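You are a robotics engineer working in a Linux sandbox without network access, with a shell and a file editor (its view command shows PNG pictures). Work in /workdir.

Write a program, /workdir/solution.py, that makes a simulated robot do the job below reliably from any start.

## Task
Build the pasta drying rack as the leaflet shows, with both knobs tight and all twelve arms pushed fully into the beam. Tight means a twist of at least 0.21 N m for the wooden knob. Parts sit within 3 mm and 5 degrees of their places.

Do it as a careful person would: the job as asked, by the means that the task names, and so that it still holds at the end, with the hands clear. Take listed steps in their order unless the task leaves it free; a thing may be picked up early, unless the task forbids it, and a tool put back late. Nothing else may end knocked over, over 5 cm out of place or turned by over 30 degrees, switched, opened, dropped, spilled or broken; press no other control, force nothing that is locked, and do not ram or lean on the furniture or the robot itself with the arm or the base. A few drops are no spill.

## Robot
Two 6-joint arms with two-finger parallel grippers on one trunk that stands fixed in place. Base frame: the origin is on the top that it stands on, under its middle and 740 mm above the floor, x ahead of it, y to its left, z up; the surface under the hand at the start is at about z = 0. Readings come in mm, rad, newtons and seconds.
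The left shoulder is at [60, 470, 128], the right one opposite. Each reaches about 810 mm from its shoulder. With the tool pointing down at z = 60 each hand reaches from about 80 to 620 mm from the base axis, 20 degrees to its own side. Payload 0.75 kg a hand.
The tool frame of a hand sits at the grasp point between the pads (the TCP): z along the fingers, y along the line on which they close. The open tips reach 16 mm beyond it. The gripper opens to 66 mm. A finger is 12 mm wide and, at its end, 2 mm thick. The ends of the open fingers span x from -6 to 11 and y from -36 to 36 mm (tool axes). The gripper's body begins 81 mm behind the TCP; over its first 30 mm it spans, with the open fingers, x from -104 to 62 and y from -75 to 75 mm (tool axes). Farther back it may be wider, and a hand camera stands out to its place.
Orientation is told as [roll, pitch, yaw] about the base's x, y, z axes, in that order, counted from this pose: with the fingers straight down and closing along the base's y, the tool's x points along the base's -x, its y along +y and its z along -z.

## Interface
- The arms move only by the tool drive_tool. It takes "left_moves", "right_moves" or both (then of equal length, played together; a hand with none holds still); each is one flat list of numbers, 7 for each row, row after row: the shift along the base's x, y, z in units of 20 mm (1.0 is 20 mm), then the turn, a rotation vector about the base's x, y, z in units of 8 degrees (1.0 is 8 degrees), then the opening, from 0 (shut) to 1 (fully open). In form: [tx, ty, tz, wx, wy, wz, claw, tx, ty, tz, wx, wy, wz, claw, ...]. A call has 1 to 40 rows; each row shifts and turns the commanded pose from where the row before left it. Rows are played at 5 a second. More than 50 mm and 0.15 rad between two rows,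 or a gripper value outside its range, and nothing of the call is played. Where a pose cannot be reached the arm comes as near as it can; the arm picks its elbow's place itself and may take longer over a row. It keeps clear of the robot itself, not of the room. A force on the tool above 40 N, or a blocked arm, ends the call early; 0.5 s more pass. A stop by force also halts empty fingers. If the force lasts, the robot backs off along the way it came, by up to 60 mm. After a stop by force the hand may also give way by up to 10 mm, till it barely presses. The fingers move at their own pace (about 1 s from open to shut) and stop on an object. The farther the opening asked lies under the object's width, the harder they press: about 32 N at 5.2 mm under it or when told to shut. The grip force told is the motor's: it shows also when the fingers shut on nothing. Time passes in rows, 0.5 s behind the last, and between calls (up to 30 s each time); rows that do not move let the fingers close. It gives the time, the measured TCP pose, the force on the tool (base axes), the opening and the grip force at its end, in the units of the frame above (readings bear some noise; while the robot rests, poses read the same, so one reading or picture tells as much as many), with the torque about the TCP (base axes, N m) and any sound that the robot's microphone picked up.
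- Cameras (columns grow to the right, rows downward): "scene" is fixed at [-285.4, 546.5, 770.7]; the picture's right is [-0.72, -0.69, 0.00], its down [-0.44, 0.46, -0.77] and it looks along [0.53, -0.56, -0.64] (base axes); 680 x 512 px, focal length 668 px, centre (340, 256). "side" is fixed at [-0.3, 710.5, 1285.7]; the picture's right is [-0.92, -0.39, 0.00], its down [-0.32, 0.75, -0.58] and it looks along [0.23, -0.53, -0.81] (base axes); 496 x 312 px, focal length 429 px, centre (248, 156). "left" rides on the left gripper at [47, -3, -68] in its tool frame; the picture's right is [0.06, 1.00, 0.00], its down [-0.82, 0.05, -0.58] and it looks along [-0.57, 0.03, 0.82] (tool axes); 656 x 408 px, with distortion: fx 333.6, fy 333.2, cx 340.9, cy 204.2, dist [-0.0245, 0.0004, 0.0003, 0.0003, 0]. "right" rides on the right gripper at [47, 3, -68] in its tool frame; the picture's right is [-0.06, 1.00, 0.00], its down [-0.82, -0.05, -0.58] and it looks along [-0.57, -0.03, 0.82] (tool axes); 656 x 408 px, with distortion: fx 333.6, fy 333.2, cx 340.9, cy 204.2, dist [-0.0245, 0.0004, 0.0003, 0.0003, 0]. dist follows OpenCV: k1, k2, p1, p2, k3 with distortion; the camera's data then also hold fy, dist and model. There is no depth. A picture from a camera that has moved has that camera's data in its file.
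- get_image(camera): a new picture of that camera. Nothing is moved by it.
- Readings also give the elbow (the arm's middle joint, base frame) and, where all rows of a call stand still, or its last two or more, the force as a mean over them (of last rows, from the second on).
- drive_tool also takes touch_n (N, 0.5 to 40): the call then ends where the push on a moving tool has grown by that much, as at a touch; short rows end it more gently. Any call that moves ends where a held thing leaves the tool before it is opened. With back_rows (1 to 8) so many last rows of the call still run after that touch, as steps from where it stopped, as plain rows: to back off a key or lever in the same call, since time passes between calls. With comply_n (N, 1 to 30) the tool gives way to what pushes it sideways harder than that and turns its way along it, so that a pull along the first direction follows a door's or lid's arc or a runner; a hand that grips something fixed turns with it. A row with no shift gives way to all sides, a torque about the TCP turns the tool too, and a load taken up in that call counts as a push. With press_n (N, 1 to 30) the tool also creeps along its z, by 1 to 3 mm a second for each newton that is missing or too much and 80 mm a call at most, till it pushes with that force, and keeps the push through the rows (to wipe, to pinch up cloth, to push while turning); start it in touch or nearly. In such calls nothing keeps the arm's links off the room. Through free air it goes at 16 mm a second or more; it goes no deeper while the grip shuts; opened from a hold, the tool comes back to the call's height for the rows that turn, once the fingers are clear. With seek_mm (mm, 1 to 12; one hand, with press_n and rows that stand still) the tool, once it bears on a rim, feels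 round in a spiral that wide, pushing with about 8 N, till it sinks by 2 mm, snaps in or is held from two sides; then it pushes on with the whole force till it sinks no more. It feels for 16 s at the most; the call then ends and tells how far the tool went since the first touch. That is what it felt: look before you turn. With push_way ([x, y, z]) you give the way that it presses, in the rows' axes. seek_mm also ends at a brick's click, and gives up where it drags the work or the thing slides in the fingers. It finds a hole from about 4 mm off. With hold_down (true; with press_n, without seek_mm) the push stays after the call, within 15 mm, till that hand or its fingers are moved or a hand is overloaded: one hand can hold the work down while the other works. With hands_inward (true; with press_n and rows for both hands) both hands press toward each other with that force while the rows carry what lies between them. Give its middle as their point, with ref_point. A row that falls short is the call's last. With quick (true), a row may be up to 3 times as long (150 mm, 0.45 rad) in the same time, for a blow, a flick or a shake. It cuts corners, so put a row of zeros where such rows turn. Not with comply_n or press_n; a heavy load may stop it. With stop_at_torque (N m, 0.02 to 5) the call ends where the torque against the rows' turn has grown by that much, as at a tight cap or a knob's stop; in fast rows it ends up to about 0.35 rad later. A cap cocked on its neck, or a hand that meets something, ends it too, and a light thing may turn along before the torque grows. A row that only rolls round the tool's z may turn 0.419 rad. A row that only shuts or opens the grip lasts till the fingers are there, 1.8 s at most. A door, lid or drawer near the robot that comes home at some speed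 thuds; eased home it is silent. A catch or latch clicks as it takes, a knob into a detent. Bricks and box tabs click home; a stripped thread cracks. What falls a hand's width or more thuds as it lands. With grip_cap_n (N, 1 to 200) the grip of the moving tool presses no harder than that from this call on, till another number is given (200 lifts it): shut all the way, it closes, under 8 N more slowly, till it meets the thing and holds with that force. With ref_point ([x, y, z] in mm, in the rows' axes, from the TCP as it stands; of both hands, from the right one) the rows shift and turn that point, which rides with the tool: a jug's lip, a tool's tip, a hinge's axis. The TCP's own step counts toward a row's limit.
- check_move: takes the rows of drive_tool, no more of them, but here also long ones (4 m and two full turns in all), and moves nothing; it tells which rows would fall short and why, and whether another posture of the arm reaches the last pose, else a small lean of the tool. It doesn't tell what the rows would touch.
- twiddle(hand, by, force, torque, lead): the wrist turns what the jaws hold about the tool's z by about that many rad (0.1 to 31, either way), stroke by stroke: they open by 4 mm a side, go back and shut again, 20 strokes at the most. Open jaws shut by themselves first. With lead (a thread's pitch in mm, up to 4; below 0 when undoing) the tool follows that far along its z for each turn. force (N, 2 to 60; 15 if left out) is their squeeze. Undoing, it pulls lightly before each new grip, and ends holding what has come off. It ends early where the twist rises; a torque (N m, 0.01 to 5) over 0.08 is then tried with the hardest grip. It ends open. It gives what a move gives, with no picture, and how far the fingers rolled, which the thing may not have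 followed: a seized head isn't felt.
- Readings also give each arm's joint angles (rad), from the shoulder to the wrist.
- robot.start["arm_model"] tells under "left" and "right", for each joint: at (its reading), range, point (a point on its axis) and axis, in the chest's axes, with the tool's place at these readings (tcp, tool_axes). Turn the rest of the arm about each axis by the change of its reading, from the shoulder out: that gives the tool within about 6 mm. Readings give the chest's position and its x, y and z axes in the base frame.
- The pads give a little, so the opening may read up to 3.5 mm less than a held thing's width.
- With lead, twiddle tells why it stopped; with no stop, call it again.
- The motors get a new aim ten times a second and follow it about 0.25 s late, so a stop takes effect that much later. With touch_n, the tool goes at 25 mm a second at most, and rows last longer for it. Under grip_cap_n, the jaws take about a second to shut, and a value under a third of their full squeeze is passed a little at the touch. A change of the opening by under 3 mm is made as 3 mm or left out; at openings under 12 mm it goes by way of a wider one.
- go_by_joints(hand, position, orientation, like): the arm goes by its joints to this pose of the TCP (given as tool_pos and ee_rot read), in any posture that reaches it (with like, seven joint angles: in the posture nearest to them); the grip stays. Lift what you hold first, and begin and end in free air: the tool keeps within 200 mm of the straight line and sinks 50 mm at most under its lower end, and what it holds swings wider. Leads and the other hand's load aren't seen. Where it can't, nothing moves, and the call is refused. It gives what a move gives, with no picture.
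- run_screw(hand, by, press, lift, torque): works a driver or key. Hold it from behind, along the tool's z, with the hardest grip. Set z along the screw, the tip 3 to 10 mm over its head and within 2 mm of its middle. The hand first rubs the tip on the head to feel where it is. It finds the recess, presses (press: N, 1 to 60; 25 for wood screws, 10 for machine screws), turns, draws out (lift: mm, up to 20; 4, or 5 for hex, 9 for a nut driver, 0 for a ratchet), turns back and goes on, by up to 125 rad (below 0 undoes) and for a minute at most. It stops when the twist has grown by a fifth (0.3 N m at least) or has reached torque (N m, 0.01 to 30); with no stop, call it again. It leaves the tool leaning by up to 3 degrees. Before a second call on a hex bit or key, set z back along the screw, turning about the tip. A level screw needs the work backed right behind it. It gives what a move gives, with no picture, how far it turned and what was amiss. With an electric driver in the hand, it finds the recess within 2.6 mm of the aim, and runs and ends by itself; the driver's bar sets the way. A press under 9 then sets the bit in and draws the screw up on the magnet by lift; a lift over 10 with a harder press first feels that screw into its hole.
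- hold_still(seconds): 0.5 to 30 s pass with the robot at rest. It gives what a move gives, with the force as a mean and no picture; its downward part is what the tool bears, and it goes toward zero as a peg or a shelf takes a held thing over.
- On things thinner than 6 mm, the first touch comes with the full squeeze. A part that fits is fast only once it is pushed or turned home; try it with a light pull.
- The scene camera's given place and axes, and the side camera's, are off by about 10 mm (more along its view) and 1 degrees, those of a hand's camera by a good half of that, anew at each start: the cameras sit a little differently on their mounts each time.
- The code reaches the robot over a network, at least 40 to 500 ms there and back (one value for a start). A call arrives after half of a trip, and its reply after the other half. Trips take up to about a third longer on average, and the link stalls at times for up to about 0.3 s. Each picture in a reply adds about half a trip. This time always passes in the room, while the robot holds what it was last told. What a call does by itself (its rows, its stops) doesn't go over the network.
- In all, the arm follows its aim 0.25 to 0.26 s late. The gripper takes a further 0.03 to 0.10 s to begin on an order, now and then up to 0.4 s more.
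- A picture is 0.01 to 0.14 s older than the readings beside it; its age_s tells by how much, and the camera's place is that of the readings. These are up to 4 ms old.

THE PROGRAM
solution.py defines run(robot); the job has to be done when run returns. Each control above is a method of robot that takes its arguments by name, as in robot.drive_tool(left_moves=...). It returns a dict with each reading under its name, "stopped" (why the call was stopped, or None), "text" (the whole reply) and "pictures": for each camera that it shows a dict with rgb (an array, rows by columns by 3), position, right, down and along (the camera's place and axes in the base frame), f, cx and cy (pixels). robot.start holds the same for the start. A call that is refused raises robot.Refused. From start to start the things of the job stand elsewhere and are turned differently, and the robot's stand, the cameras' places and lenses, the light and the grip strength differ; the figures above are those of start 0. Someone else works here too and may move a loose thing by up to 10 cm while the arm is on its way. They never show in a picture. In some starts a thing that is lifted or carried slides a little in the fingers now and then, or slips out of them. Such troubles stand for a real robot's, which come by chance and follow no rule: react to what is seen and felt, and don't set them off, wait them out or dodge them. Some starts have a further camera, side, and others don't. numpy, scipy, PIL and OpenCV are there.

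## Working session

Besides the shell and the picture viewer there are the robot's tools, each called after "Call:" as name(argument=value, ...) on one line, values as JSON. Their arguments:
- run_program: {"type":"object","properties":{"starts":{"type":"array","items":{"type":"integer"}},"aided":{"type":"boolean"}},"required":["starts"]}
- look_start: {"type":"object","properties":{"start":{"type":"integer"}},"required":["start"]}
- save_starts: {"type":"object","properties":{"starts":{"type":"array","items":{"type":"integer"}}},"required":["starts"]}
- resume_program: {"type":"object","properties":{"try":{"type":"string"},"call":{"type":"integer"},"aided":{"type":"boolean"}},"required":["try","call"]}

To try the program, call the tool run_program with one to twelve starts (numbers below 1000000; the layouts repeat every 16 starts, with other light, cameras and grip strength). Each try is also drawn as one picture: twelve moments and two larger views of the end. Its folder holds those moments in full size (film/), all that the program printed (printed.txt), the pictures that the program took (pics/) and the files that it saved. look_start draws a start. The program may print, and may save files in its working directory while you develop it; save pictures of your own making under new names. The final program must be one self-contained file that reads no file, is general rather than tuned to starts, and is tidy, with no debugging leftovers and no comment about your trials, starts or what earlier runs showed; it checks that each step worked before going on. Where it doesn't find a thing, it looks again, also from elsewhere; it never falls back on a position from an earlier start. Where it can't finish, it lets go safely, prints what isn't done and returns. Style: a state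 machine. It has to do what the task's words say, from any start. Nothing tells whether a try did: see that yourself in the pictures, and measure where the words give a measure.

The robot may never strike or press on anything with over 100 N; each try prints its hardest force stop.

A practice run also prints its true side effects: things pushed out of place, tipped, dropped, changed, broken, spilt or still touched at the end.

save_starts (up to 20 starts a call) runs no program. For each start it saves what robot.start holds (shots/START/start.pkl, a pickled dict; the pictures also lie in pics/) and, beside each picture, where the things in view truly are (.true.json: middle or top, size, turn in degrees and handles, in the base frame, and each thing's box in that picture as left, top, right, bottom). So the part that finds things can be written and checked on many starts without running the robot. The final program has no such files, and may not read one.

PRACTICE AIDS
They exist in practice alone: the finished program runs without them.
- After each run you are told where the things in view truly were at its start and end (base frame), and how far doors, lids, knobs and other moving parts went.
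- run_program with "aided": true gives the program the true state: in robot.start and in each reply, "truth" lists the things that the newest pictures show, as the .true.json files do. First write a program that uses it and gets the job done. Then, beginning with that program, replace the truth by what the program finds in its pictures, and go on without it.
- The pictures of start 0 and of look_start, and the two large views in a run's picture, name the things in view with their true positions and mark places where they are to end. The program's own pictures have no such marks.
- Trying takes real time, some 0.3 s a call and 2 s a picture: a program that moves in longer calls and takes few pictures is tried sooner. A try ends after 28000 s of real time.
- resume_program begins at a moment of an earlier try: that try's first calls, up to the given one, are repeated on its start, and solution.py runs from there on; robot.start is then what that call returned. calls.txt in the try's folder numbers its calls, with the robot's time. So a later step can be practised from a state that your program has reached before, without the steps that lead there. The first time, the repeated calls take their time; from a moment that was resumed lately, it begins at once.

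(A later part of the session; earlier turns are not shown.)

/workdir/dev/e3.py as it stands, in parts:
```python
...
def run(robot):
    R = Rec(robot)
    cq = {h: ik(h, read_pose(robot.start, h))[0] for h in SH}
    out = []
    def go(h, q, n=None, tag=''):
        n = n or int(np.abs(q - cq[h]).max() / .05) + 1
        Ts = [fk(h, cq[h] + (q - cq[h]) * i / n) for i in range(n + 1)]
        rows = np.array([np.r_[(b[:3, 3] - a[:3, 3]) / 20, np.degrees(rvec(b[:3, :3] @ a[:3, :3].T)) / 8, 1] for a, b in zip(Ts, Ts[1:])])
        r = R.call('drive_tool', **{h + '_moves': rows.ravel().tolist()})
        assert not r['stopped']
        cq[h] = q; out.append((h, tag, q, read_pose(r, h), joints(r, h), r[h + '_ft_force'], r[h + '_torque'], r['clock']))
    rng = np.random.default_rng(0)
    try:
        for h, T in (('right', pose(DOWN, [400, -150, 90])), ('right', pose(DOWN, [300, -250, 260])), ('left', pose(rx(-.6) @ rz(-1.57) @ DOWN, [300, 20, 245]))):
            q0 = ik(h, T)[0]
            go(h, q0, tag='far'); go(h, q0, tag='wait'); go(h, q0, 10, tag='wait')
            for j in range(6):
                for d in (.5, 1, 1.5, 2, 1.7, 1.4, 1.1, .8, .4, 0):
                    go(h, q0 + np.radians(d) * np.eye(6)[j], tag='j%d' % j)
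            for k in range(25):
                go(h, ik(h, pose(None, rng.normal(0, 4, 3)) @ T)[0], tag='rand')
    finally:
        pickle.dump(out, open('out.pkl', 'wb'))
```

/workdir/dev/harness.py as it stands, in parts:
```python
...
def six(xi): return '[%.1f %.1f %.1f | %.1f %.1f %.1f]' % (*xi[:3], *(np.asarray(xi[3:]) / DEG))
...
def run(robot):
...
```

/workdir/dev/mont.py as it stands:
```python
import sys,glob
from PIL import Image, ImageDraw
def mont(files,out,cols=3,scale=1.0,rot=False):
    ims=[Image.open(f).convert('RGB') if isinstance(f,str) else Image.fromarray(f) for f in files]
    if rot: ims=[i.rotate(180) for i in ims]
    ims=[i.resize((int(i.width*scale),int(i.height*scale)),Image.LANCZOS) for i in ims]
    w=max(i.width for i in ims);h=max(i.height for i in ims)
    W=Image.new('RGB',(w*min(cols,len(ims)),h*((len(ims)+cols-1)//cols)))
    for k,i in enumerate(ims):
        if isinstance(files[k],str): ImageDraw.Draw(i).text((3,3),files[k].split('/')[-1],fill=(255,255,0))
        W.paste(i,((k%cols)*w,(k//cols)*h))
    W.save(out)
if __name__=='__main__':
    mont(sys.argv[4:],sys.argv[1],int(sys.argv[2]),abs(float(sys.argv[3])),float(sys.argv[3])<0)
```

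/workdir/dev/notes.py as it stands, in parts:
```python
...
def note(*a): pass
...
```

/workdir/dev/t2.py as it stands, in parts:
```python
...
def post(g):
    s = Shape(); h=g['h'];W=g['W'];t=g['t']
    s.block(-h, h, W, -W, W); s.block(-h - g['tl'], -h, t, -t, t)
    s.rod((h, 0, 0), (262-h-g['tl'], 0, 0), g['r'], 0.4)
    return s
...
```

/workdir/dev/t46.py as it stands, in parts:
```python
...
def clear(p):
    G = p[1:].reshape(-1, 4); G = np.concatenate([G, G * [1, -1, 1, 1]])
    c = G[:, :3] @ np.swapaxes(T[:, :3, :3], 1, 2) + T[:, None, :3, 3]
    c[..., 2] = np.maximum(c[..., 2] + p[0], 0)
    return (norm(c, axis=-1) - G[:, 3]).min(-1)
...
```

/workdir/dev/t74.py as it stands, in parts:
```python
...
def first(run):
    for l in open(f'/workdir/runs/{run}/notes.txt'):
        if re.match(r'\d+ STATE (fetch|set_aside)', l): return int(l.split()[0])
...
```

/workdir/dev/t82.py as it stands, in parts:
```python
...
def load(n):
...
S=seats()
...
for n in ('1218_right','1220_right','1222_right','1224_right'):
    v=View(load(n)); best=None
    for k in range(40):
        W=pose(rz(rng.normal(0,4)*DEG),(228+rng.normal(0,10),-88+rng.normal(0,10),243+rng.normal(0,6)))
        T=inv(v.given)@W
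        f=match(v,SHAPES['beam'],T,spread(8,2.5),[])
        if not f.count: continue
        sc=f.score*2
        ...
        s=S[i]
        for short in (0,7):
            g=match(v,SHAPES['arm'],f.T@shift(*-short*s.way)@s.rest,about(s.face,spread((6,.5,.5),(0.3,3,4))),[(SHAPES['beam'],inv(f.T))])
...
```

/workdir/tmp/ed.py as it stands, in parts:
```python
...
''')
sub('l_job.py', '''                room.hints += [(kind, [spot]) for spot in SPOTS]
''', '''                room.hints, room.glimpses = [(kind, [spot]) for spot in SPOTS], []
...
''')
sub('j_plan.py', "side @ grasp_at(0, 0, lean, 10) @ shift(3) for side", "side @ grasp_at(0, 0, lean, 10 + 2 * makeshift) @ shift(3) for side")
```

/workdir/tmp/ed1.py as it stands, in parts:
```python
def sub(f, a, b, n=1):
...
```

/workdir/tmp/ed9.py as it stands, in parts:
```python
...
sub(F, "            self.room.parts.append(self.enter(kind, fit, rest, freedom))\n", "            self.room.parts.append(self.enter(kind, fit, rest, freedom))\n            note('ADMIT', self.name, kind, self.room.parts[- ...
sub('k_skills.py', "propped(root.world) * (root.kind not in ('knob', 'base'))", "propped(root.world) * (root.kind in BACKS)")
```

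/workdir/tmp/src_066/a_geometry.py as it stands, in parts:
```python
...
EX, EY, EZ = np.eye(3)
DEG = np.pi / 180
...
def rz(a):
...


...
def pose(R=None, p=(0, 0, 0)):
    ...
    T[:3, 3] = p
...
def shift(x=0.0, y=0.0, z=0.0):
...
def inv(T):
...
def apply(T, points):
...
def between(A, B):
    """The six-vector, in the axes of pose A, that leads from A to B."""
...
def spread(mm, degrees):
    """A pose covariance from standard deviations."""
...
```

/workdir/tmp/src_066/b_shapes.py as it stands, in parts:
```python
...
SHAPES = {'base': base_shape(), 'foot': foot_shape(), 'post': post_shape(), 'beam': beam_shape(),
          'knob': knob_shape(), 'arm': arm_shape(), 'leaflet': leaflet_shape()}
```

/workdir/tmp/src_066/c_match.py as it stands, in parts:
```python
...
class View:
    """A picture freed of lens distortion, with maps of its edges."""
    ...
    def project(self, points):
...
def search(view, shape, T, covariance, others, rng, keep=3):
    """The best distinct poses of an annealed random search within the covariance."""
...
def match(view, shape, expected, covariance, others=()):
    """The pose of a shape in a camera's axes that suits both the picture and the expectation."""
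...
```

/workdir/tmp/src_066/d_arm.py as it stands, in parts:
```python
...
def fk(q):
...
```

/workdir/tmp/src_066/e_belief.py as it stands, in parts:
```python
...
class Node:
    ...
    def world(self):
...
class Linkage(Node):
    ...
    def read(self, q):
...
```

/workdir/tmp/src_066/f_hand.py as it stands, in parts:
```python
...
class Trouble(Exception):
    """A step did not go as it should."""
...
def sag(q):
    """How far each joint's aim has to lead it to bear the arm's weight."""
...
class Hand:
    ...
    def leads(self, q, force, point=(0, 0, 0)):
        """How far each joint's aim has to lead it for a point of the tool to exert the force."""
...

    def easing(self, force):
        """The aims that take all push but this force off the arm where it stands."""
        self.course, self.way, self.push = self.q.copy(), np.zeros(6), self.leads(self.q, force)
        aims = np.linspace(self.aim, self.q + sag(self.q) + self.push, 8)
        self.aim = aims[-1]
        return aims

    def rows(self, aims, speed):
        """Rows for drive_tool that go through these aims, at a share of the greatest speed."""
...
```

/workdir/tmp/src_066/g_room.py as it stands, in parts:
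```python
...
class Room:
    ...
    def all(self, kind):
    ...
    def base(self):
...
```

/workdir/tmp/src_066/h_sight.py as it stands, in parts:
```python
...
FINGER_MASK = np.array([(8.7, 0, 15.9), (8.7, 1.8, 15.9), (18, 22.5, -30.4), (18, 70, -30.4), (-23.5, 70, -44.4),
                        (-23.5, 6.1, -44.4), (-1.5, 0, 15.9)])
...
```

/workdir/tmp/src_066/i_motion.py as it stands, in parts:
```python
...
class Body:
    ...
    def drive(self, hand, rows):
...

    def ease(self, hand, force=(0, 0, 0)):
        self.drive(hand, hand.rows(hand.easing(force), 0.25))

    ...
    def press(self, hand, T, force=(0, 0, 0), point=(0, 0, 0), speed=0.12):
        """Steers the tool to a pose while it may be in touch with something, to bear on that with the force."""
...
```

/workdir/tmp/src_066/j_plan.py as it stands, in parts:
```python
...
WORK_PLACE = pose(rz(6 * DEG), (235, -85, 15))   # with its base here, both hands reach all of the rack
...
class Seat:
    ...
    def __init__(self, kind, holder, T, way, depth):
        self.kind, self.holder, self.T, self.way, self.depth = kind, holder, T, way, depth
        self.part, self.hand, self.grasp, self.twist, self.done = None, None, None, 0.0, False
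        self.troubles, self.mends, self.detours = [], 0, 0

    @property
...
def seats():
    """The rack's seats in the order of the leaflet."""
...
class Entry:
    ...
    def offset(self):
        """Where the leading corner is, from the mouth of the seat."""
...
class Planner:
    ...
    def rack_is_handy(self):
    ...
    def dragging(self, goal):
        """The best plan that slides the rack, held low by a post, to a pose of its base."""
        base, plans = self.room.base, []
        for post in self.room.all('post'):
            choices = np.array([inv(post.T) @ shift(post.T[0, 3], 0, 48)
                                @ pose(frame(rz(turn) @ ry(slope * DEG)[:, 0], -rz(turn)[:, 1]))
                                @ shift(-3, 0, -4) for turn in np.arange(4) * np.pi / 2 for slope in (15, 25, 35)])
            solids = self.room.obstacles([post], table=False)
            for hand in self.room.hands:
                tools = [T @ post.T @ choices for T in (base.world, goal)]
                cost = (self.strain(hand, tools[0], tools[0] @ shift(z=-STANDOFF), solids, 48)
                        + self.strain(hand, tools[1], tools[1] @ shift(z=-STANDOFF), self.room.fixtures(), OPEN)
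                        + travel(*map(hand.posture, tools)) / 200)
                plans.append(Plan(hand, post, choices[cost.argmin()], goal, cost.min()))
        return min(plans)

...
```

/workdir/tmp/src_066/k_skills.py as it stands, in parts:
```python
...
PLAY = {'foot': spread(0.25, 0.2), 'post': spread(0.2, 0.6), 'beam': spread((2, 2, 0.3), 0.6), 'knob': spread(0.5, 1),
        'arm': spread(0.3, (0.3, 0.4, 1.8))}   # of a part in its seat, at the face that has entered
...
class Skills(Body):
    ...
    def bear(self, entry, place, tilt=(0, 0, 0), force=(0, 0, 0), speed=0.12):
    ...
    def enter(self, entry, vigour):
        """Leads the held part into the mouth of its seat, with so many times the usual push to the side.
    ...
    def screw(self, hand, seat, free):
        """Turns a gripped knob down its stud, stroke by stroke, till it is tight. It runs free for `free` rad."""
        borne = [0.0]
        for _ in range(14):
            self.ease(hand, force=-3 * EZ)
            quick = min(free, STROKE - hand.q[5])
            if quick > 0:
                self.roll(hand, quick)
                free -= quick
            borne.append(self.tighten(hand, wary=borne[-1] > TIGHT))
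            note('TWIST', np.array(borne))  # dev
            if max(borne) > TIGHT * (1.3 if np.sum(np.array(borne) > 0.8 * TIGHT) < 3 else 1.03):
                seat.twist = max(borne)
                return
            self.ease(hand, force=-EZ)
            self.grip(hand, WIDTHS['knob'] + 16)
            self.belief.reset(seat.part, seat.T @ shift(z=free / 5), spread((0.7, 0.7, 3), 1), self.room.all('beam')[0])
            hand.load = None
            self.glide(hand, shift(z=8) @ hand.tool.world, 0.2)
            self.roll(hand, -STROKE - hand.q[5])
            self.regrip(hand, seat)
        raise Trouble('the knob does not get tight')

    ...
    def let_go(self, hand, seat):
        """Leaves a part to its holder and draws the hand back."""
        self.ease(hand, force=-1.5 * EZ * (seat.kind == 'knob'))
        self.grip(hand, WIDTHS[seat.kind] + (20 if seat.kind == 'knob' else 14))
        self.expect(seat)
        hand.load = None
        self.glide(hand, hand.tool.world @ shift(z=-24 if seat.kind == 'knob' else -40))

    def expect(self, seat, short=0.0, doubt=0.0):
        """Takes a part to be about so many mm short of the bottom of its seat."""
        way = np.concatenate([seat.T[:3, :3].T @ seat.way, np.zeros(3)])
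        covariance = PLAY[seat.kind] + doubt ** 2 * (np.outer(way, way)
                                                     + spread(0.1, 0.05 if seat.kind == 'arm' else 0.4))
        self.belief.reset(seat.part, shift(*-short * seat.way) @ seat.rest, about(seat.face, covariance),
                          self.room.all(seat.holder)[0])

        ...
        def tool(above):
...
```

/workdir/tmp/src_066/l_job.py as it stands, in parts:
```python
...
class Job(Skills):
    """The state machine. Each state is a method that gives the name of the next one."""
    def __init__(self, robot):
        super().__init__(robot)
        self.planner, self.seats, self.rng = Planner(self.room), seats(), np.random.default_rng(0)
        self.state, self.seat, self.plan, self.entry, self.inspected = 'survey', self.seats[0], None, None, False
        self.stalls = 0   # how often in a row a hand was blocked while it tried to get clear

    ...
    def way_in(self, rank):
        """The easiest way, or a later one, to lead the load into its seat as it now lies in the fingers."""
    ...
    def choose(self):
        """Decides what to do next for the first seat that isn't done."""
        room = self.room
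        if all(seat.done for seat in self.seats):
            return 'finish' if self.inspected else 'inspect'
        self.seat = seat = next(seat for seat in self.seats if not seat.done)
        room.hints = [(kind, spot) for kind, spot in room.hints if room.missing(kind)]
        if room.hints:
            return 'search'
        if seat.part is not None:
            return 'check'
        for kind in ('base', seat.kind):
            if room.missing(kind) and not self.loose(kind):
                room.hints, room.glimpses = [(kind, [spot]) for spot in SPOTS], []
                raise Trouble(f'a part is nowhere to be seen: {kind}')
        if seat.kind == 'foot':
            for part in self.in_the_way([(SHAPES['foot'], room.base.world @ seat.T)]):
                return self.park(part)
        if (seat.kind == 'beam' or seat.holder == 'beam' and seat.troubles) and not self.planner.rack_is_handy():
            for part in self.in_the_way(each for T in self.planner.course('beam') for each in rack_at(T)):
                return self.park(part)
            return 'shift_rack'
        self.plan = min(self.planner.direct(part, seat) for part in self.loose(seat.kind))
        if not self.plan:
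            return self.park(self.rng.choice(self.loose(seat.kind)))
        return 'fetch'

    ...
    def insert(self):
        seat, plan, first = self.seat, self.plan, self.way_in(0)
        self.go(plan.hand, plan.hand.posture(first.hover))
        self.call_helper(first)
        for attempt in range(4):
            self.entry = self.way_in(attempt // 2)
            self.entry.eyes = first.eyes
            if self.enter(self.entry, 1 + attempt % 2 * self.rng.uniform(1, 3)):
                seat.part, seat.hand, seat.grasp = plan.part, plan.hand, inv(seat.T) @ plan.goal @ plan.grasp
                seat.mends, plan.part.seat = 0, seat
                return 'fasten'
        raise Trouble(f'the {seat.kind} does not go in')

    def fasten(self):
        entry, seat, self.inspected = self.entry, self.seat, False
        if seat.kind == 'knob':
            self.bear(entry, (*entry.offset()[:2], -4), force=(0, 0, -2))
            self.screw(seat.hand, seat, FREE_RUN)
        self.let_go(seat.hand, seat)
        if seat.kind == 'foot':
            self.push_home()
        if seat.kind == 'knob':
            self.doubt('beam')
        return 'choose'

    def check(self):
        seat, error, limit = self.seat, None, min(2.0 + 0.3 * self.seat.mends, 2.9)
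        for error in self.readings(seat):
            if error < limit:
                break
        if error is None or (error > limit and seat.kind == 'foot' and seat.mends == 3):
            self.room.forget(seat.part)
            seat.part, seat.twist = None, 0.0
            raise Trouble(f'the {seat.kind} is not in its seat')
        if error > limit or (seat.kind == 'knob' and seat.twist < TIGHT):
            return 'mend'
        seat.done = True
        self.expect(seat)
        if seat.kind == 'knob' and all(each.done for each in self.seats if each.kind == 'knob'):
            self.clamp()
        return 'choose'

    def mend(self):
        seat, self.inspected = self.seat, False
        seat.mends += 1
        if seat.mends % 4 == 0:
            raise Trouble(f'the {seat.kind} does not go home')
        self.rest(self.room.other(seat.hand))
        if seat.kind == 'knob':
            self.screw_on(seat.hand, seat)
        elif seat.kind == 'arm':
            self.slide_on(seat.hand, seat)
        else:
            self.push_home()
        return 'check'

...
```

```bash
cd /workdir && python3 - <<'E'
s=open('dev/t82.py').read()
s=s.replace("v=View(load(n)); best=None","""v=View(load(n)); best=None
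    cam=pose(np.array([[-0.06,1,0],[-0.82,-0.05,-0.58],[-0.57,-0.03,0.82]]).T,(47,3,-68)); mask=np.zeros((v.h,v.w),np.uint8)
    for side in (-1,1): cv2.fillPoly(mask,[np.round(v.project(apply(inv(cam),(FINGER_MASK+(0,33,0))*(1,side,1)))).astype(np.int32)],1)
    v.hidden=cv2.dilate(mask,np.ones((11,11)))>0""")
s=s.replace("f=match(v,SHAPES['beam'],T,spread(8,2.5),[])","f=match(v,SHAPES['beam'],T,spread(8,2.5),[])\n        if f.count: f=match(v,SHAPES['beam'],f.T,spread(2,0.7),[(SHAPES[s.kind],inv(f.T@s.rest)) for s in S[5:16]])")
s=s.replace("for short in (0,7)","for short in (0,)").replace("range(40)","range(25)")
open('dev/t82.py','w').write(s)
E
timeout 570 python3 dev/t82.py; python3 - <<'E'
import glob,re,collections
c=collections.Counter()
for f in glob.glob('/workdir/runs/04[7-9]_*/notes.txt')+glob.glob('/workdir/runs/05[1249]_*/notes.txt'):
    L=open(f).read().split('\n'); seq=[]
    for l in L:
        if ' STATE ' in l:
            if seq: c[''.join(seq)]+=1
            seq=[]
        m=re.search(r'CHECK arm (\w+)',l)
        if m: seq.append(m.group(1)[0])
print(c)
E
```

```text
1218_right beam 94 0.9 0.87 [221.4 -97.7 238.8] 3.0210232364183294
  seat 13 -115.0 64 s0.99 p1.00 [ 2.5  0.5 -0.1] [ 0.  -2.2  3.5]
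  seat 14 -69.0 94 s0.87 p0.81 [ 3.8  1.2 -0.3] [0.  0.7 2.8]
  seat 15 -23.0 112 s0.83 p0.79 [ 2.   1.6 -0.2] [0.  2.1 4.4]
1220_right beam 96 0.92 0.97 [223.8 -85.7 257.5] 3.6051865489871124
  seat 13 -115.0 44 s0.77 p0.71 [ 9.1 -0.7  0.3] [-0.  -1.1 -1.6]
  seat 14 -69.0 87 s0.69 p0.53 [-0.5  0.3 -0.2] [ 0.   2.1 -2.4]
  seat 15 -23.0 112 s0.89 p0.88 [ 5.  -1.7  0.5] [0.  1.9 2.6]
1222_right beam 78 0.88 0.91 [219.8 -93.6 235.2] 3.6190706909267365
  seat 13 -115.0 21 s0.97 p0.86 [5.2 0.1 0.1] [-0.  -0.6  0.8]
  seat 14 -69.0 84 s0.98 p0.99 [ 6.9  0.5 -0.1] [-0.   2.   2.8]
  seat 15 -23.0 115 s0.97 p0.99 [ 6.8  0.9 -0.2] [-0.   3.9  5.4]
1224_right beam 85 0.92 0.98 [219.1 -88.2 257.8] 5.35339104491117
  seat 13 -115.0 18 s1.00 p1.00 [ 1.6 -0.   0. ] [-0. -2.  1.]
  seat 14 -69.0 73 s0.99 p0.99 [ 2.5 -0.4 -0. ] [ 0.   2.3 -0.7]
  seat 15 -23.0 110 s0.98 p1.00 [ 1.9 -0.7 -0.1] [0.  3.4 2. ]
Counter({'T': 1032, 'TT': 12, 'NT': 4, 'TTTT': 3, 'TTT': 3, 'FFFF': 1})
```

```bash
cd /workdir && P=runs/066_start129/pics; python3 dev/mont.py tmp/a.png 4 0.6 $P/1292_right.png $P/1295_left.png $P/1298_right.png $P/1300_right.png $P/1302_right.png $P/1308_right.png $P/1310_right.png $P/1312_right.png; sed -n '/def match/,/^def /p' src/c_match.py | head -60
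```

```text
def match(view, shape, expected, covariance, others=()):
    """The pose of a shape in a camera's axes that suits both the picture and the expectation."""
    starts = search(view, shape, expected, covariance, others, np.random.default_rng(0))
    fits = [refine(view, shape, start, expected, covariance, others) for start in starts + [expected]]
    fit = max(fits, key=lambda fit: fit.score)
    outline = Outline(view, shape, fit.T, others)
    if fit.count and outline.count:
        shown = view.bears_out(outline)
        fit.proof = shown.mean()
        fit.ends = [shown[outline.end == end].mean() for end in (-1, 1) if np.sum(outline.end == end) > 2]
        fit.outline, fit.hit = outline, shown  # dev
    return fit
```

View /workdir/tmp/a.png

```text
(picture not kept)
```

```bash
cd /workdir && diff -r src tmp/src_066 -x __pycache__ && cat tmp/ed1.py | head -12 && cat > dev/t83.py <<'E'
import glob,re,pickle,numpy as np
print(open('/workdir/dev/harness.py').read().split('def run(robot):')[1])
E
python3 dev/t83.py; cat dev/build.py | head -40; ls runs/054_start103 | grep -v '^c[0-9]\|^v[0-9]'
```

```text
def sub(f, a, b, n=1):
    s = open('/workdir/src/' + f).read(); assert s.count(a) == n, (s.count(a), a); open('/workdir/src/' + f, 'w').write(s.replace(a, b))

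    Dev.n = RESUME_AT
    robot = Rec(robot); t = time.time()
    try:
        main(robot, restore(base64.b85decode(RESUME), robot) if RESUME else None)
    except Exception:
        say(traceback.format_exc()); print(traceback.format_exc()[-700:])
    finally:
        flush_picture(); pickle.dump(Dev.log, open('log.pkl', 'wb'))
        print('calls', Dev.n, 'real %.0f s, cpu %.0f s' % (time.time() - t, time.process_time()))

"""build.py final | build.py MAIN.py [checkpoint]"""
import sys, glob, re, base64
def source(dev):
    text = '\n\n'.join(open(f).read() for f in sorted(glob.glob('/workdir/src/[a-z]_*.py')))
    lines = [l for l in text.split('\n') if not (l.endswith('# dev') and (not dev or l.startswith('from ')))]
    imports = sorted({l for l in lines if re.match(r'(import|from) ', l)}, key=lambda l: (l.startswith('from'), l))
    body = re.sub(r'\n{4,}', '\n\n\n', '\n'.join(l for l in lines if l not in imports)).strip('\n')
    return open('/workdir/src/head.txt').read() + '\n'.join(imports) + '\n\n\n' + body + '\n'
if __name__ == '__main__':
    if sys.argv[1] == 'final': text = source(False)
    else:
        text = source(True) + open('/workdir/dev/harness.py').read() + open(sys.argv[1]).read()
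        if len(sys.argv) > 2:
            text += '\nRESUME_AT = %d\nRESUME = %r\n' % (int(re.findall(r'c(\d+)\.pkl', sys.argv[2])[0]), base64.b85encode(open(sys.argv[2], 'rb').read()))
        else: text += '\nRESUME_AT = 0\nRESUME = None\n'
    compile(text, 'solution.py', 'exec')
    open('/workdir/solution.py', 'w').write(text); print(len(text.split('\n')), 'lines')
calls.txt
film.png
log.pkl
notes.txt
printed.txt
solution.py
```

```bash
cd /workdir && cat > dev/t83.py <<'E'
import glob,re,sys,numpy as np,collections
sys.path.insert(0,'src')
import builtins; builtins.note=lambda *a:None
from d_arm import *
out=collections.defaultdict(list)
pos=lambda x: np.array([float(t) for t in re.search(r' p\[([^\]]*)\]',x).group(1).split(',')])
for f in sorted(glob.glob('runs/04[7-9]_*/notes.txt')+glob.glob('runs/05[1249]_*/notes.txt')):
    L=open(f).read().split('\n')
    for i,l in enumerate(L):
        m=re.search(r'STATE fasten (\w+)',l)
        if not m: continue
        kind=m.group(1)
        after=[x for x in L[i:i+300] if ' drive_tool ' in x][:6]
        if len(after)<6: continue
        h='left' if 'left_moves' in after[0] else 'right'
        before=[x for x in L[max(0,i-3000):i] if ' drive_tool ' in x and h+'_moves' in x][-1]
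        res=[x for x in L[max(0,i-3000):i] if 'residual '+h in x][-3:]
        if len(res)<3: continue
        e=[]
        for x in res:
            r,_,q=[np.array(t.split(),float) for t in re.findall(r'\[([^\]]*)\]',x)]
            e.append((fk(q+r*DEG)[:3,3]-fk(q)[:3,3]))
        d=pos(after[3])-pos(after[0]) if kind=='knob' else pos(after[0])-pos(before)
        out[kind,h].append((d,*e))
for k,v in sorted(out.items()):
    v=np.array(v); d=v[:,0]
    print(k,len(v),'moved z mean %.1f sd %.1f'%(d[:,2].mean(),d[:,2].std()),'bias z mean %.1f sd %.1f'%(v[:,2,2].mean(),v[:,2,2].std()),
      'corr z',[round(np.corrcoef(d[:,2],-v[:,j,2])[0,1],2) for j in (1,2,3)],'corr y',[round(np.corrcoef(d[:,1],-v[:,j,1])[0,1],2) for j in (1,2,3)],'corr x',[round(np.corrcoef(d[:,0],-v[:,j,0])[0,1],2) for j in (1,2,3)])
E
python3 dev/t83.py
```

```text
('arm', 'left') 267 moved z mean -0.0 sd 0.2 bias z mean 0.5 sd 1.3 corr z [np.float64(-0.07), np.float64(-0.06), np.float64(0.02)] corr y [np.float64(-0.06), np.float64(-0.07), np.float64(-0.04)] corr x [np.float64(0.05), np.float64(0.16), np.float64(0.1)]
('arm', 'right') 254 moved z mean 0.0 sd 0.2 bias z mean 0.1 sd 1.1 corr z [np.float64(0.04), np.float64(0.06), np.float64(0.08)] corr y [np.float64(0.24), np.float64(0.26), np.float64(0.25)] corr x [np.float64(0.08), np.float64(0.06), np.float64(0.21)]
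('beam', 'right') 67 moved z mean 0.2 sd 0.5 bias z mean 0.9 sd 1.0 corr z [np.float64(0.27), np.float64(0.06), np.float64(0.18)] corr y [np.float64(0.26), np.float64(0.39), np.float64(0.44)] corr x [np.float64(0.4), np.float64(0.41), np.float64(0.39)]
('foot', 'left') 17 moved z mean 0.0 sd 0.3 bias z mean 1.6 sd 2.0 corr z [np.float64(-0.33), np.float64(-0.01), np.float64(0.23)] corr y [np.float64(-0.23), np.float64(0.01), np.float64(0.18)] corr x [np.float64(0.38), np.float64(-0.26), np.float64(0.06)]
('foot', 'right') 125 moved z mean 0.1 sd 0.3 bias z mean 0.9 sd 1.1 corr z [np.float64(-0.14), np.float64(0.11), np.float64(0.07)] corr y [np.float64(-0.14), np.float64(-0.05), np.float64(-0.01)] corr x [np.float64(0.08), np.float64(0.13), np.float64(0.13)]
('knob', 'right') 120 moved z mean -0.3 sd 1.4 bias z mean -0.4 sd 1.2 corr z [np.float64(0.16), np.float64(0.23), np.float64(0.27)] corr y [np.float64(0.3), np.float64(0.49), np.float64(0.5)] corr x [np.float64(0.07), np.float64(0.2), np.float64(0.15)]
('post', 'left') 24 moved z mean 0.2 sd 0.4 bias z mean 3.3 sd 1.2 corr z [np.float64(-0.3), np.float64(-0.12), np.float64(0.09)] corr y [np.float64(0.06), np.float64(0.27), np.float64(0.4)] corr x [np.float64(0.18), np.float64(-0.1), np.float64(0.19)]
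('post', 'right') 114 moved z mean -0.0 sd 0.2 bias z mean 1.6 sd 1.0 corr z [np.float64(-0.09), np.float64(0.14), np.float64(0.14)] corr y [np.float64(0.15), np.float64(0.11), np.float64(0.22)] corr x [np.float64(0.08), np.float64(0.26), np.float64(0.14)]
```

```bash
cd /workdir && sed -i 's/from d_arm import \*/from f_hand import */; s/e.append((fk(q+r\*DEG)\[:3,3\]-fk(q)\[:3,3\]))/r=r*DEG; r=np.sign(r)*np.maximum(np.abs(r)-play(q),0); e.append(fk(q+r)[:3,3]-fk(q)[:3,3]); R.append(r)/; s/e=\[\]/e=[]; R=[]/' dev/t83.py && cat >> dev/t83.py <<'E'
v=np.array(out['knob','right']); o=np.argsort(-v[:,0,2])
print(np.round(np.c_[v[o,0,2],-v[o,1:,2]][:16],1).T); print(np.round(np.percentile(-v[:,1:,2],(10,50,90),axis=0),1))
E
python3 dev/t83.py | sed 's/np.float64//g' | grep -v "^('[apfb]"
```

```text
('knob', 'right') 120 moved z mean -0.3 sd 1.4 bias z mean -0.3 sd 1.0 corr z [(0.25), (0.29), (0.35)] corr y [(0.13), (0.29), (0.31)] corr x [(0.06), (0.26), (0.27)]
[[ 5.6  5.6  4.   4.   3.6  3.2  3.   2.7  2.3  1.9  1.9  1.3  0.8  0.6
   0.5  0.5]
 [ 6.   0.8 -0.   0.9 -0.   0.2  3.2  1.2  0.2 -0.   0.1 -0.  -0.   0.2
  -0.  -0. ]
 [ 2.3  1.8  0.5  2.1  0.7 -0.   0.3  3.5  0.  -0.2  0.5  0.   0.8  0.9
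   0.2  2.5]
 [ 3.8 -0.   2.3  0.6  1.6 -0.   3.8  3.8 -0.1  1.3  0.8 -0.   1.3 -0.
  -0.1  0.8]]
[[-0.1 -0.1 -0.1]
 [-0.   0.   0. ]
 [ 1.4  1.8  1.8]]
```

```bash
cd /workdir && python3 - <<'E'
exec(open('tmp/ed1.py').read())
# knob strokes: a steady push instead of easing
sub('k_skills.py', """        \"\"\"Turns a gripped knob down its stud, stroke by stroke, till it is tight. It runs free for `free` rad.\"\"\"
""", """        \"\"\"Turns a gripped knob down its stud, stroke by stroke, till it is tight. It runs free for `free` rad.

        The hand bears down till it lets go: were it to rise, it would lift the knob off, or the post out.\"\"\"
""")
sub('k_skills.py', "            self.ease(hand, force=-3 * EZ)\n", "            self.press(hand, shift(z=-1) @ hand.tool.world, -1.5 * EZ)\n")
sub('k_skills.py', "            self.ease(hand, force=-EZ)\n", "")
sub('k_skills.py', "        self.ease(hand, force=-1.5 * EZ * (seat.kind == 'knob'))\n", "        if seat.kind != 'knob':\n            self.ease(hand)\n")
sub('l_job.py', """        entry, seat, self.inspected = self.entry, self.seat, False
        if seat.kind == 'knob':
            self.bear(entry, (*entry.offset()[:2], -4), force=(0, 0, -2))
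""", """        seat, self.inspected = self.seat, False
        if seat.kind == 'knob':
""")
sub('l_job.py', """            self.entry = self.way_in(attempt // 2)
            self.entry.eyes = first.eyes
            if self.enter(self.entry, 1""", """            entry = self.way_in(attempt // 2)
            entry.eyes = first.eyes
            if self.enter(entry, 1""")
sub('l_job.py', "self.state, self.seat, self.plan, self.entry, self.inspected = 'survey', self.seats[0], None, None, False", "self.state, self.seat, self.plan, self.inspected = 'survey', self.seats[0], None, False")
sub('i_motion.py', """    def ease(self, hand, force=(0, 0, 0)):
        self.drive(hand, hand.rows(hand.easing(force), 0.25))""", """    def ease(self, hand):
        self.drive(hand, hand.rows(hand.easing(), 0.25))""")
sub('f_hand.py', """    def easing(self, force):
        \"\"\"The aims that take all push but this force off the arm where it stands.\"\"\"
        self.course, self.way, self.push = self.q.copy(), np.zeros(6), self.leads(self.q, force)
        aims = np.linspace(self.aim, self.q + sag(self.q) + self.push, 8)""", """    def easing(self):
        \"\"\"The aims that take all push off the arm where it stands.\"\"\"
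        self.course, self.way, self.push = self.q.copy(), np.zeros(6), np.zeros(6)
        aims = np.linspace(self.aim, self.q + sag(self.q), 8)""")
# dragging with clamped posts
sub('j_plan.py', """            choices = np.array([inv(post.T) @ shift(post.T[0, 3], 0, 48)
""", """            upright = inv(base.world) @ post.world
            choices = np.array([inv(upright) @ shift(upright[0, 3], 0, 48)
""")
sub('j_plan.py', "tools = [T @ post.T @ choices for T in (base.world, goal)]", "tools = [T @ upright @ choices for T in (base.world, goal)]")
sub('l_job.py', """        if (seat.kind == 'beam' or seat.holder == 'beam' and seat.troubles) and not self.planner.rack_is_handy():
""", """        worth_shifting = seat.kind == 'beam' or seat.holder == 'beam' and len(seat.troubles) % 2
        if worth_shifting and not self.planner.rack_is_handy():
""")
# an arm that is short droops more; look once more before a part is given up
sub('k_skills.py', """        covariance = PLAY[seat.kind] + doubt ** 2 * (np.outer(way, way)
                                                     + spread(0.1, 0.05 if seat.kind == 'arm' else 0.4))
""", """        askew = 0.05 if seat.kind == 'arm' and not short else 0.4   # an arm can't droop far unless it is short
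        covariance = PLAY[seat.kind] + doubt ** 2 * (np.outer(way, way) + spread(0.1, askew))
""")
sub('l_job.py', """        if error is None or (error > limit and seat.kind == 'foot' and seat.mends == 3):
""", """        seat.unseen = error is None and not seat.unseen
        if seat.unseen:   # the rack is found anew before the part is sought elsewhere
            raise Trouble(f'the {seat.kind} does not show in its seat')
        if error is None or (error > limit and seat.kind == 'foot' and seat.mends == 3):
""")
sub('j_plan.py', "        self.troubles, self.mends, self.detours = [], 0, 0\n", "        self.troubles, self.mends, self.detours, self.unseen = [], 0, 0, False\n")
E
grep -n "\.ease(\|self\.entry" src/*.py; python3 - <<'E'
import re
for run in ('047_start56','054_start103','054_start98','052_start84','052_start80'):
    L=open(f'/workdir/runs/{run}/notes.txt').read().split('\n')
    print(run,[l.split()[0] for l in L if re.search('STATE (insert|fasten) knob',l)],[l.split()[0] for l in L if re.search('STATE fetch arm (9|15)$',l)])
E
ls runs/047_start56/c*.pkl runs/054_start103/c*.pkl | wc -l; cat dev/e27.py dev/e28.py | head -40
```

```text
src/k_skills.py:124:        self.ease(hand)
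src/k_skills.py:320:            self.ease(hand)
047_start56 ['312', '328', '502', '517'] ['687', '949']
054_start103 ['307', '323', '471', '488'] ['698', '948']
054_start98 ['403', '419', '535', '550'] ['776', '1071']
052_start84 ['350', '366', '416', '431', '565', '580'] ['772', '1039']
052_start80 ['338', '370', '513', '550', '585', '620', '654', '706'] []
210
def main(robot, job):
    job = Job(robot); rng = np.random.default_rng(int(robot.start['pictures']['scene']['rgb'].sum()))
    todo, insert, choose = set(DROPS), Job.insert, Job.choose
    class Stop(Exception): pass
    def dropping(self):
        k = self.seats.index(self.seat)
        if k not in todo: return insert(self)
        todo.discard(k); hand = self.plan.hand; entries = self.planner.entries(self.plan, self.seat)
        path = [hand.q] + self.room.route(hand, hand.posture(entries[0].hover))
        path[-1] = path[-2] + rng.uniform(0.6, 1) * (path[-1] - path[-2])
        self.move(hand, path[1:]); self.grip(hand, OPEN); note('DROP', k)
        raise Trouble('test drop')
    def stopping(self):
        if all(s.done for s in job.seats[:STOP_AFTER]): raise Stop()
        return choose(self)
    Job.insert, Job.choose = dropping, stopping
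    try: job.run()
    except Stop: print('stopped as planned')
    finally: print([(i, t[:36]) for i, s in enumerate(job.seats) for t in s.troubles[:4] if t != 'test drop'], 'mends', sum(s.mends for s in job.seats))
DROPS, STOP_AFTER = (1, 2, 5, 8), 9
def variant(kind, v):
    steps = ENTRIES[kind][3]
    if v == 0: return steps
    beam = kind == 'beam'
    t = (0, (20 if beam else 15) if v == 2 else (28 if beam else 25), 0); z = -1.5 if beam else -1; end = -6 if beam else -5
    out = [((3, 0, 9), t, (0, 0, 0)), ((3, 0, z), t, (0, 0, -1))]
    if v == 1: out += [((0.5, 1.5, z), t, (0, 0, -1)), ((-2.5, -1.5, z - 0.5), t, (-0.2, 0, -1))]
    else: out += [((end - 1, 0, z - 0.5), t, (-0.2, 0, -1)), ((6, 0, z - 0.5), t, (0, 0, -1))]
    out += [((end, 0, z - 1), t, (-0.3, 0, -1))]
    return out + steps[5:]
def main(robot, job):
    job = Job(robot); rng = np.random.default_rng(int(robot.start['pictures']['scene']['rgb'].sum()))
    todo, trials, insert, choose, slide_home = set(DROPS), dict(TRIALS), Job.insert, Job.choose, Job.slide_home
    class Stop(Exception): pass
    def dropping(self):
        k = self.seats.index(self.seat); hand = self.plan.hand; kind = self.seat.kind
        if k in trials:
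            n = trials.pop(k); keep = ENTRIES[kind]; eyes = None
            Job.slide_home = lambda *a: True
            try:
```

```bash
cd /workdir && cat > dev/e43.py <<'E'
def main(robot, job):
    job.stalls = 0
    for s in job.seats: s.unseen = False
    class Stop(Exception): pass
    choose, screw, grip, press = Job.choose, Job.screw, Job.grip, Job.press
    track = []
    def stopping(self):
        if all(s.done for s in job.seats[:7]): raise Stop()
        return choose(self)
    def screwing(self, hand, seat, free):
        z0 = [0]
        def p(s, hand, *a, **k):
            z0[0] = hand.tool.world[2, 3]; press(s, hand, *a, **k)
        def g(s, hand, opening):
            z = hand.tool.world[2, 3]; grip(s, hand, opening)
            if opening: track.append('%.1f/%.1f' % (z - z0[0], hand.tool.world[2, 3] - z))
        Job.press, Job.grip = p, g
        try: screw(self, hand, seat, free)
        finally:
            Job.press, Job.grip = press, grip; print('rise in stroke/at opening', *track, 'twist %.2f' % seat.twist); track.clear()
    Job.choose, Job.screw = stopping, screwing
    try: job.run()
    except Stop: print('stopped as planned')
E
cat > dev/e44.py <<'E'
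def main(robot, job):
    job.stalls = 0
    for s in job.seats: s.unseen = False
    class Stop(Exception): pass
    choose = Job.choose
    def stopping(self):
        if job.seat.done: raise Stop()
        return choose(self)
    Job.choose = stopping
    WORK_PLACE[:] = shift(-22, -8, 0) @ WORK_PLACE @ pose(rz(-10 * DEG))
    job.seat.troubles.append('test'); job.state = 'choose'
    try: job.run()
    except Stop: print('stopped as planned')
    print('off', six(between(job.room.base.world, WORK_PLACE)))
E
ls runs/047_start56/c0328.pkl runs/054_start103/c0323.pkl runs/052_start84/c0366.pkl runs/054_start98/c1071.pkl; python3 dev/build.py dev/e43.py runs/047_start56/c0328.pkl
```

```text
runs/047_start56/c0328.pkl
runs/052_start84/c0366.pkl
runs/054_start103/c0323.pkl
runs/054_start98/c1071.pkl
2765 lines
```

Call:
resume_program(try="047_start56", call=328)

```text
refused: try: one of 066_start135, 066_start138, 066_start130, 066_start134, 066_start131, 066_start136, 066_start129, 066_start139, 067_start137, 068_start137, 069_start137, 070_start137
```

```bash
cd /workdir && python3 dev/build.py dev/e43.py runs/054_start103/c0323.pkl
```

```text
2765 lines
```

Call:
resume_program(try="054_start103", call=323)

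```text
start 103: the program ran to its end; ended at 882 s after 199 calls; force stops 0; side effects: none; picture: runs/071_start103/film.png
truly, at the start (base frame, mm): rack base middle [299.0, -156.0, 15.0], turned -107.0 degrees; cross foot middle [132.0, 234.0, 15.0], turned -123.0 degrees; rack post middle [379.0, -46.0, 15.0], turned -88.0 degrees; cross foot middle [222.0, -358.0, 15.0], turned 178.0 degrees; rack post middle [340.0, -268.0, 15.0], turned -87.0 degrees; rack beam middle [624.0, 205.0, 13.0], turned -5.0 degrees; drying arm middle [257.0, 189.0, 19.0], turned -92.0 degrees; drying arm middle [297.0, 187.0, 19.0], turned -92.0 degrees; drying arm middle [337.0, 186.0, 19.0], turned -92.0 degrees; drying arm middle [377.0, 184.0, 19.0], turned -92.0 degrees; drying arm middle [417.0, 182.0, 19.0], turned -92.0 degrees; drying arm middle [457.0, 181.0, 19.0], turned -92.0 degrees; drying arm middle [231.0, -476.0, 19.0], turned -111.0 degrees; drying arm middle [268.0, -491.0, 19.0], turned -111.0 degrees; drying arm middle [305.0, -505.0, 19.0], turned -111.0 degrees; drying arm middle [343.0, -519.0, 19.0], turned -111.0 degrees
truly, at the end (base frame, mm): rack base middle [235.0, -84.0, 15.0], turned -85.0 degrees; cross foot middle [131.0, -93.0, 15.0], turned 95.0 degrees; rack post middle [189.0, -88.0, 139.0], turned -176.0 degrees; cross foot middle [340.0, -75.0, 15.0], turned -85.0 degrees; rack post middle [280.0, -80.0, 139.0], turned 4.0 degrees; rack beam middle [235.0, -84.0, 243.0], turned -85.0 degrees; drying arm middle [297.0, 187.0, 19.0], turned -92.0 degrees; drying arm middle [337.0, 186.0, 19.0], turned -92.0 degrees; drying arm middle [377.0, 184.0, 19.0], turned -92.0 degrees; drying arm middle [417.0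, 182.0, 19.0], turned -92.0 degrees; drying arm middle [457.0, 181.0, 19.0], turned -92.0 degrees; drying arm middle [231.0, -476.0, 19.0], turned -111.0 degrees; drying arm middle [268.0, -491.0, 19.0], turned -111.0 degrees; drying arm middle [305.0, -505.0, 19.0], turned -111.0 degrees; drying arm middle [343.0, -519.0, 19.0], turned -111.0 degrees; drying arm middle [380.0, -534.0, 19.0], turned -111.0 degrees
rise in stroke/at opening -2.5/0.0 -1.1/-0.1 -0.8/0.2 -1.1/0.1 -1.0/0.0 0.5/0.4 twist 0.32
rise in stroke/at opening -2.5/0.0 -1.1/0.0 -0.2/0.1 -1.6/0.1 -1.1/0.0 -0.8/0.1 twist 0.28
stopped as planned
calls 522 real 343 s, cpu 15 s
```

```bash
cd /workdir && python3 dev/build.py dev/e44.py runs/054_start98/c1071.pkl
```

```text
2756 lines
```

Call:
resume_program(try="054_start98", call=1071)

```text
start 98: the program ran to its end; ended at 1693 s after 62 calls; force stops 0; side effects: none; picture: runs/072_start98/film.png
truly, at the start (base frame, mm): rack base middle [344.0, -158.0, 15.0], turned 100.0 degrees; cross foot middle [104.0, -86.0, 15.0], turned 11.0 degrees; rack post middle [365.0, -57.0, 15.0], turned -90.0 degrees; cross foot middle [420.0, -339.0, 15.0], turned 14.0 degrees; rack post middle [276.0, -260.0, 15.0], turned -93.0 degrees; rack beam middle [382.0, 79.0, 13.0], turned -91.0 degrees; drying arm middle [280.0, 230.0, 19.0], turned -100.0 degrees; drying arm middle [319.0, 223.0, 19.0], turned -100.0 degrees; drying arm middle [359.0, 216.0, 19.0], turned -100.0 degrees; drying arm middle [398.0, 210.0, 19.0], turned -100.0 degrees; drying arm middle [438.0, 203.0, 19.0], turned -100.0 degrees; drying arm middle [477.0, 196.0, 19.0], turned -100.0 degrees; drying arm middle [252.0, -587.0, 19.0], turned -87.0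 degrees; drying arm middle [292.0, -585.0, 19.0], turned -87.0 degrees; drying arm middle [332.0, -583.0, 19.0], turned -87.0 degrees; drying arm middle [372.0, -581.0, 19.0], turned -87.0 degrees
truly, at the end (base frame, mm): rack base middle [203.0, -89.0, 15.0], turned 88.0 degrees; cross foot middle [308.0, -93.0, 15.0], turned 88.0 degrees; rack post middle [248.0, -91.0, 139.0], turned -2.0 degrees; cross foot middle [98.0, -85.0, 15.0], turned 88.0 degrees; rack post middle [157.0, -87.0, 139.0], turned -92.0 degrees; rack beam middle [203.0, -90.0, 243.0], turned 88.0 degrees; drying arm middle [322.0, -17.0, 239.0], turned -93.0 degrees; drying arm middle [274.0, -15.0, 239.0], turned -91.0 degrees; drying arm middle [183.0, -11.0, 239.0], turned -93.0 degrees; drying arm middle [137.0, -10.0, 239.0], turned -92.0 degrees; drying arm middle [93.0, -7.0, 239.0], turned -93.0 degrees; drying arm middle [228.0, -13.0, 239.0], turned -92.0 degrees; drying arm middle [252.0, -587.0, 19.0], turned -87.0 degrees; drying arm middle [292.0, -585.0, 19.0], turned -87.0 degrees; drying arm middle [332.0, -583.0, 19.0], turned -87.0 degrees; drying arm middle [177.0, -166.0, 239.0], turned 88.0 degrees
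stopped as planned
off [2.7 0.9 -0.1 | 0.1 0.0 -1.3]
calls 1133 real 121 s, cpu 12 s
```

```bash
cd /workdir && python3 dev/build.py final && awk 'length>120' solution.py | wc -l && grep -c "note(\|# dev" solution.py; python3 -m pyflakes solution.py 2>&1 | head; diff tmp/final_066.py solution.py | grep -c '^[<>]'; cp solution.py tmp/final_073.py; md5sum solution.py
```

```text
2629 lines
0
0
python3.13: No module named pyflakes
50
2c9d7855941b7314877d5b2c6bf7c09a  solution.py
```

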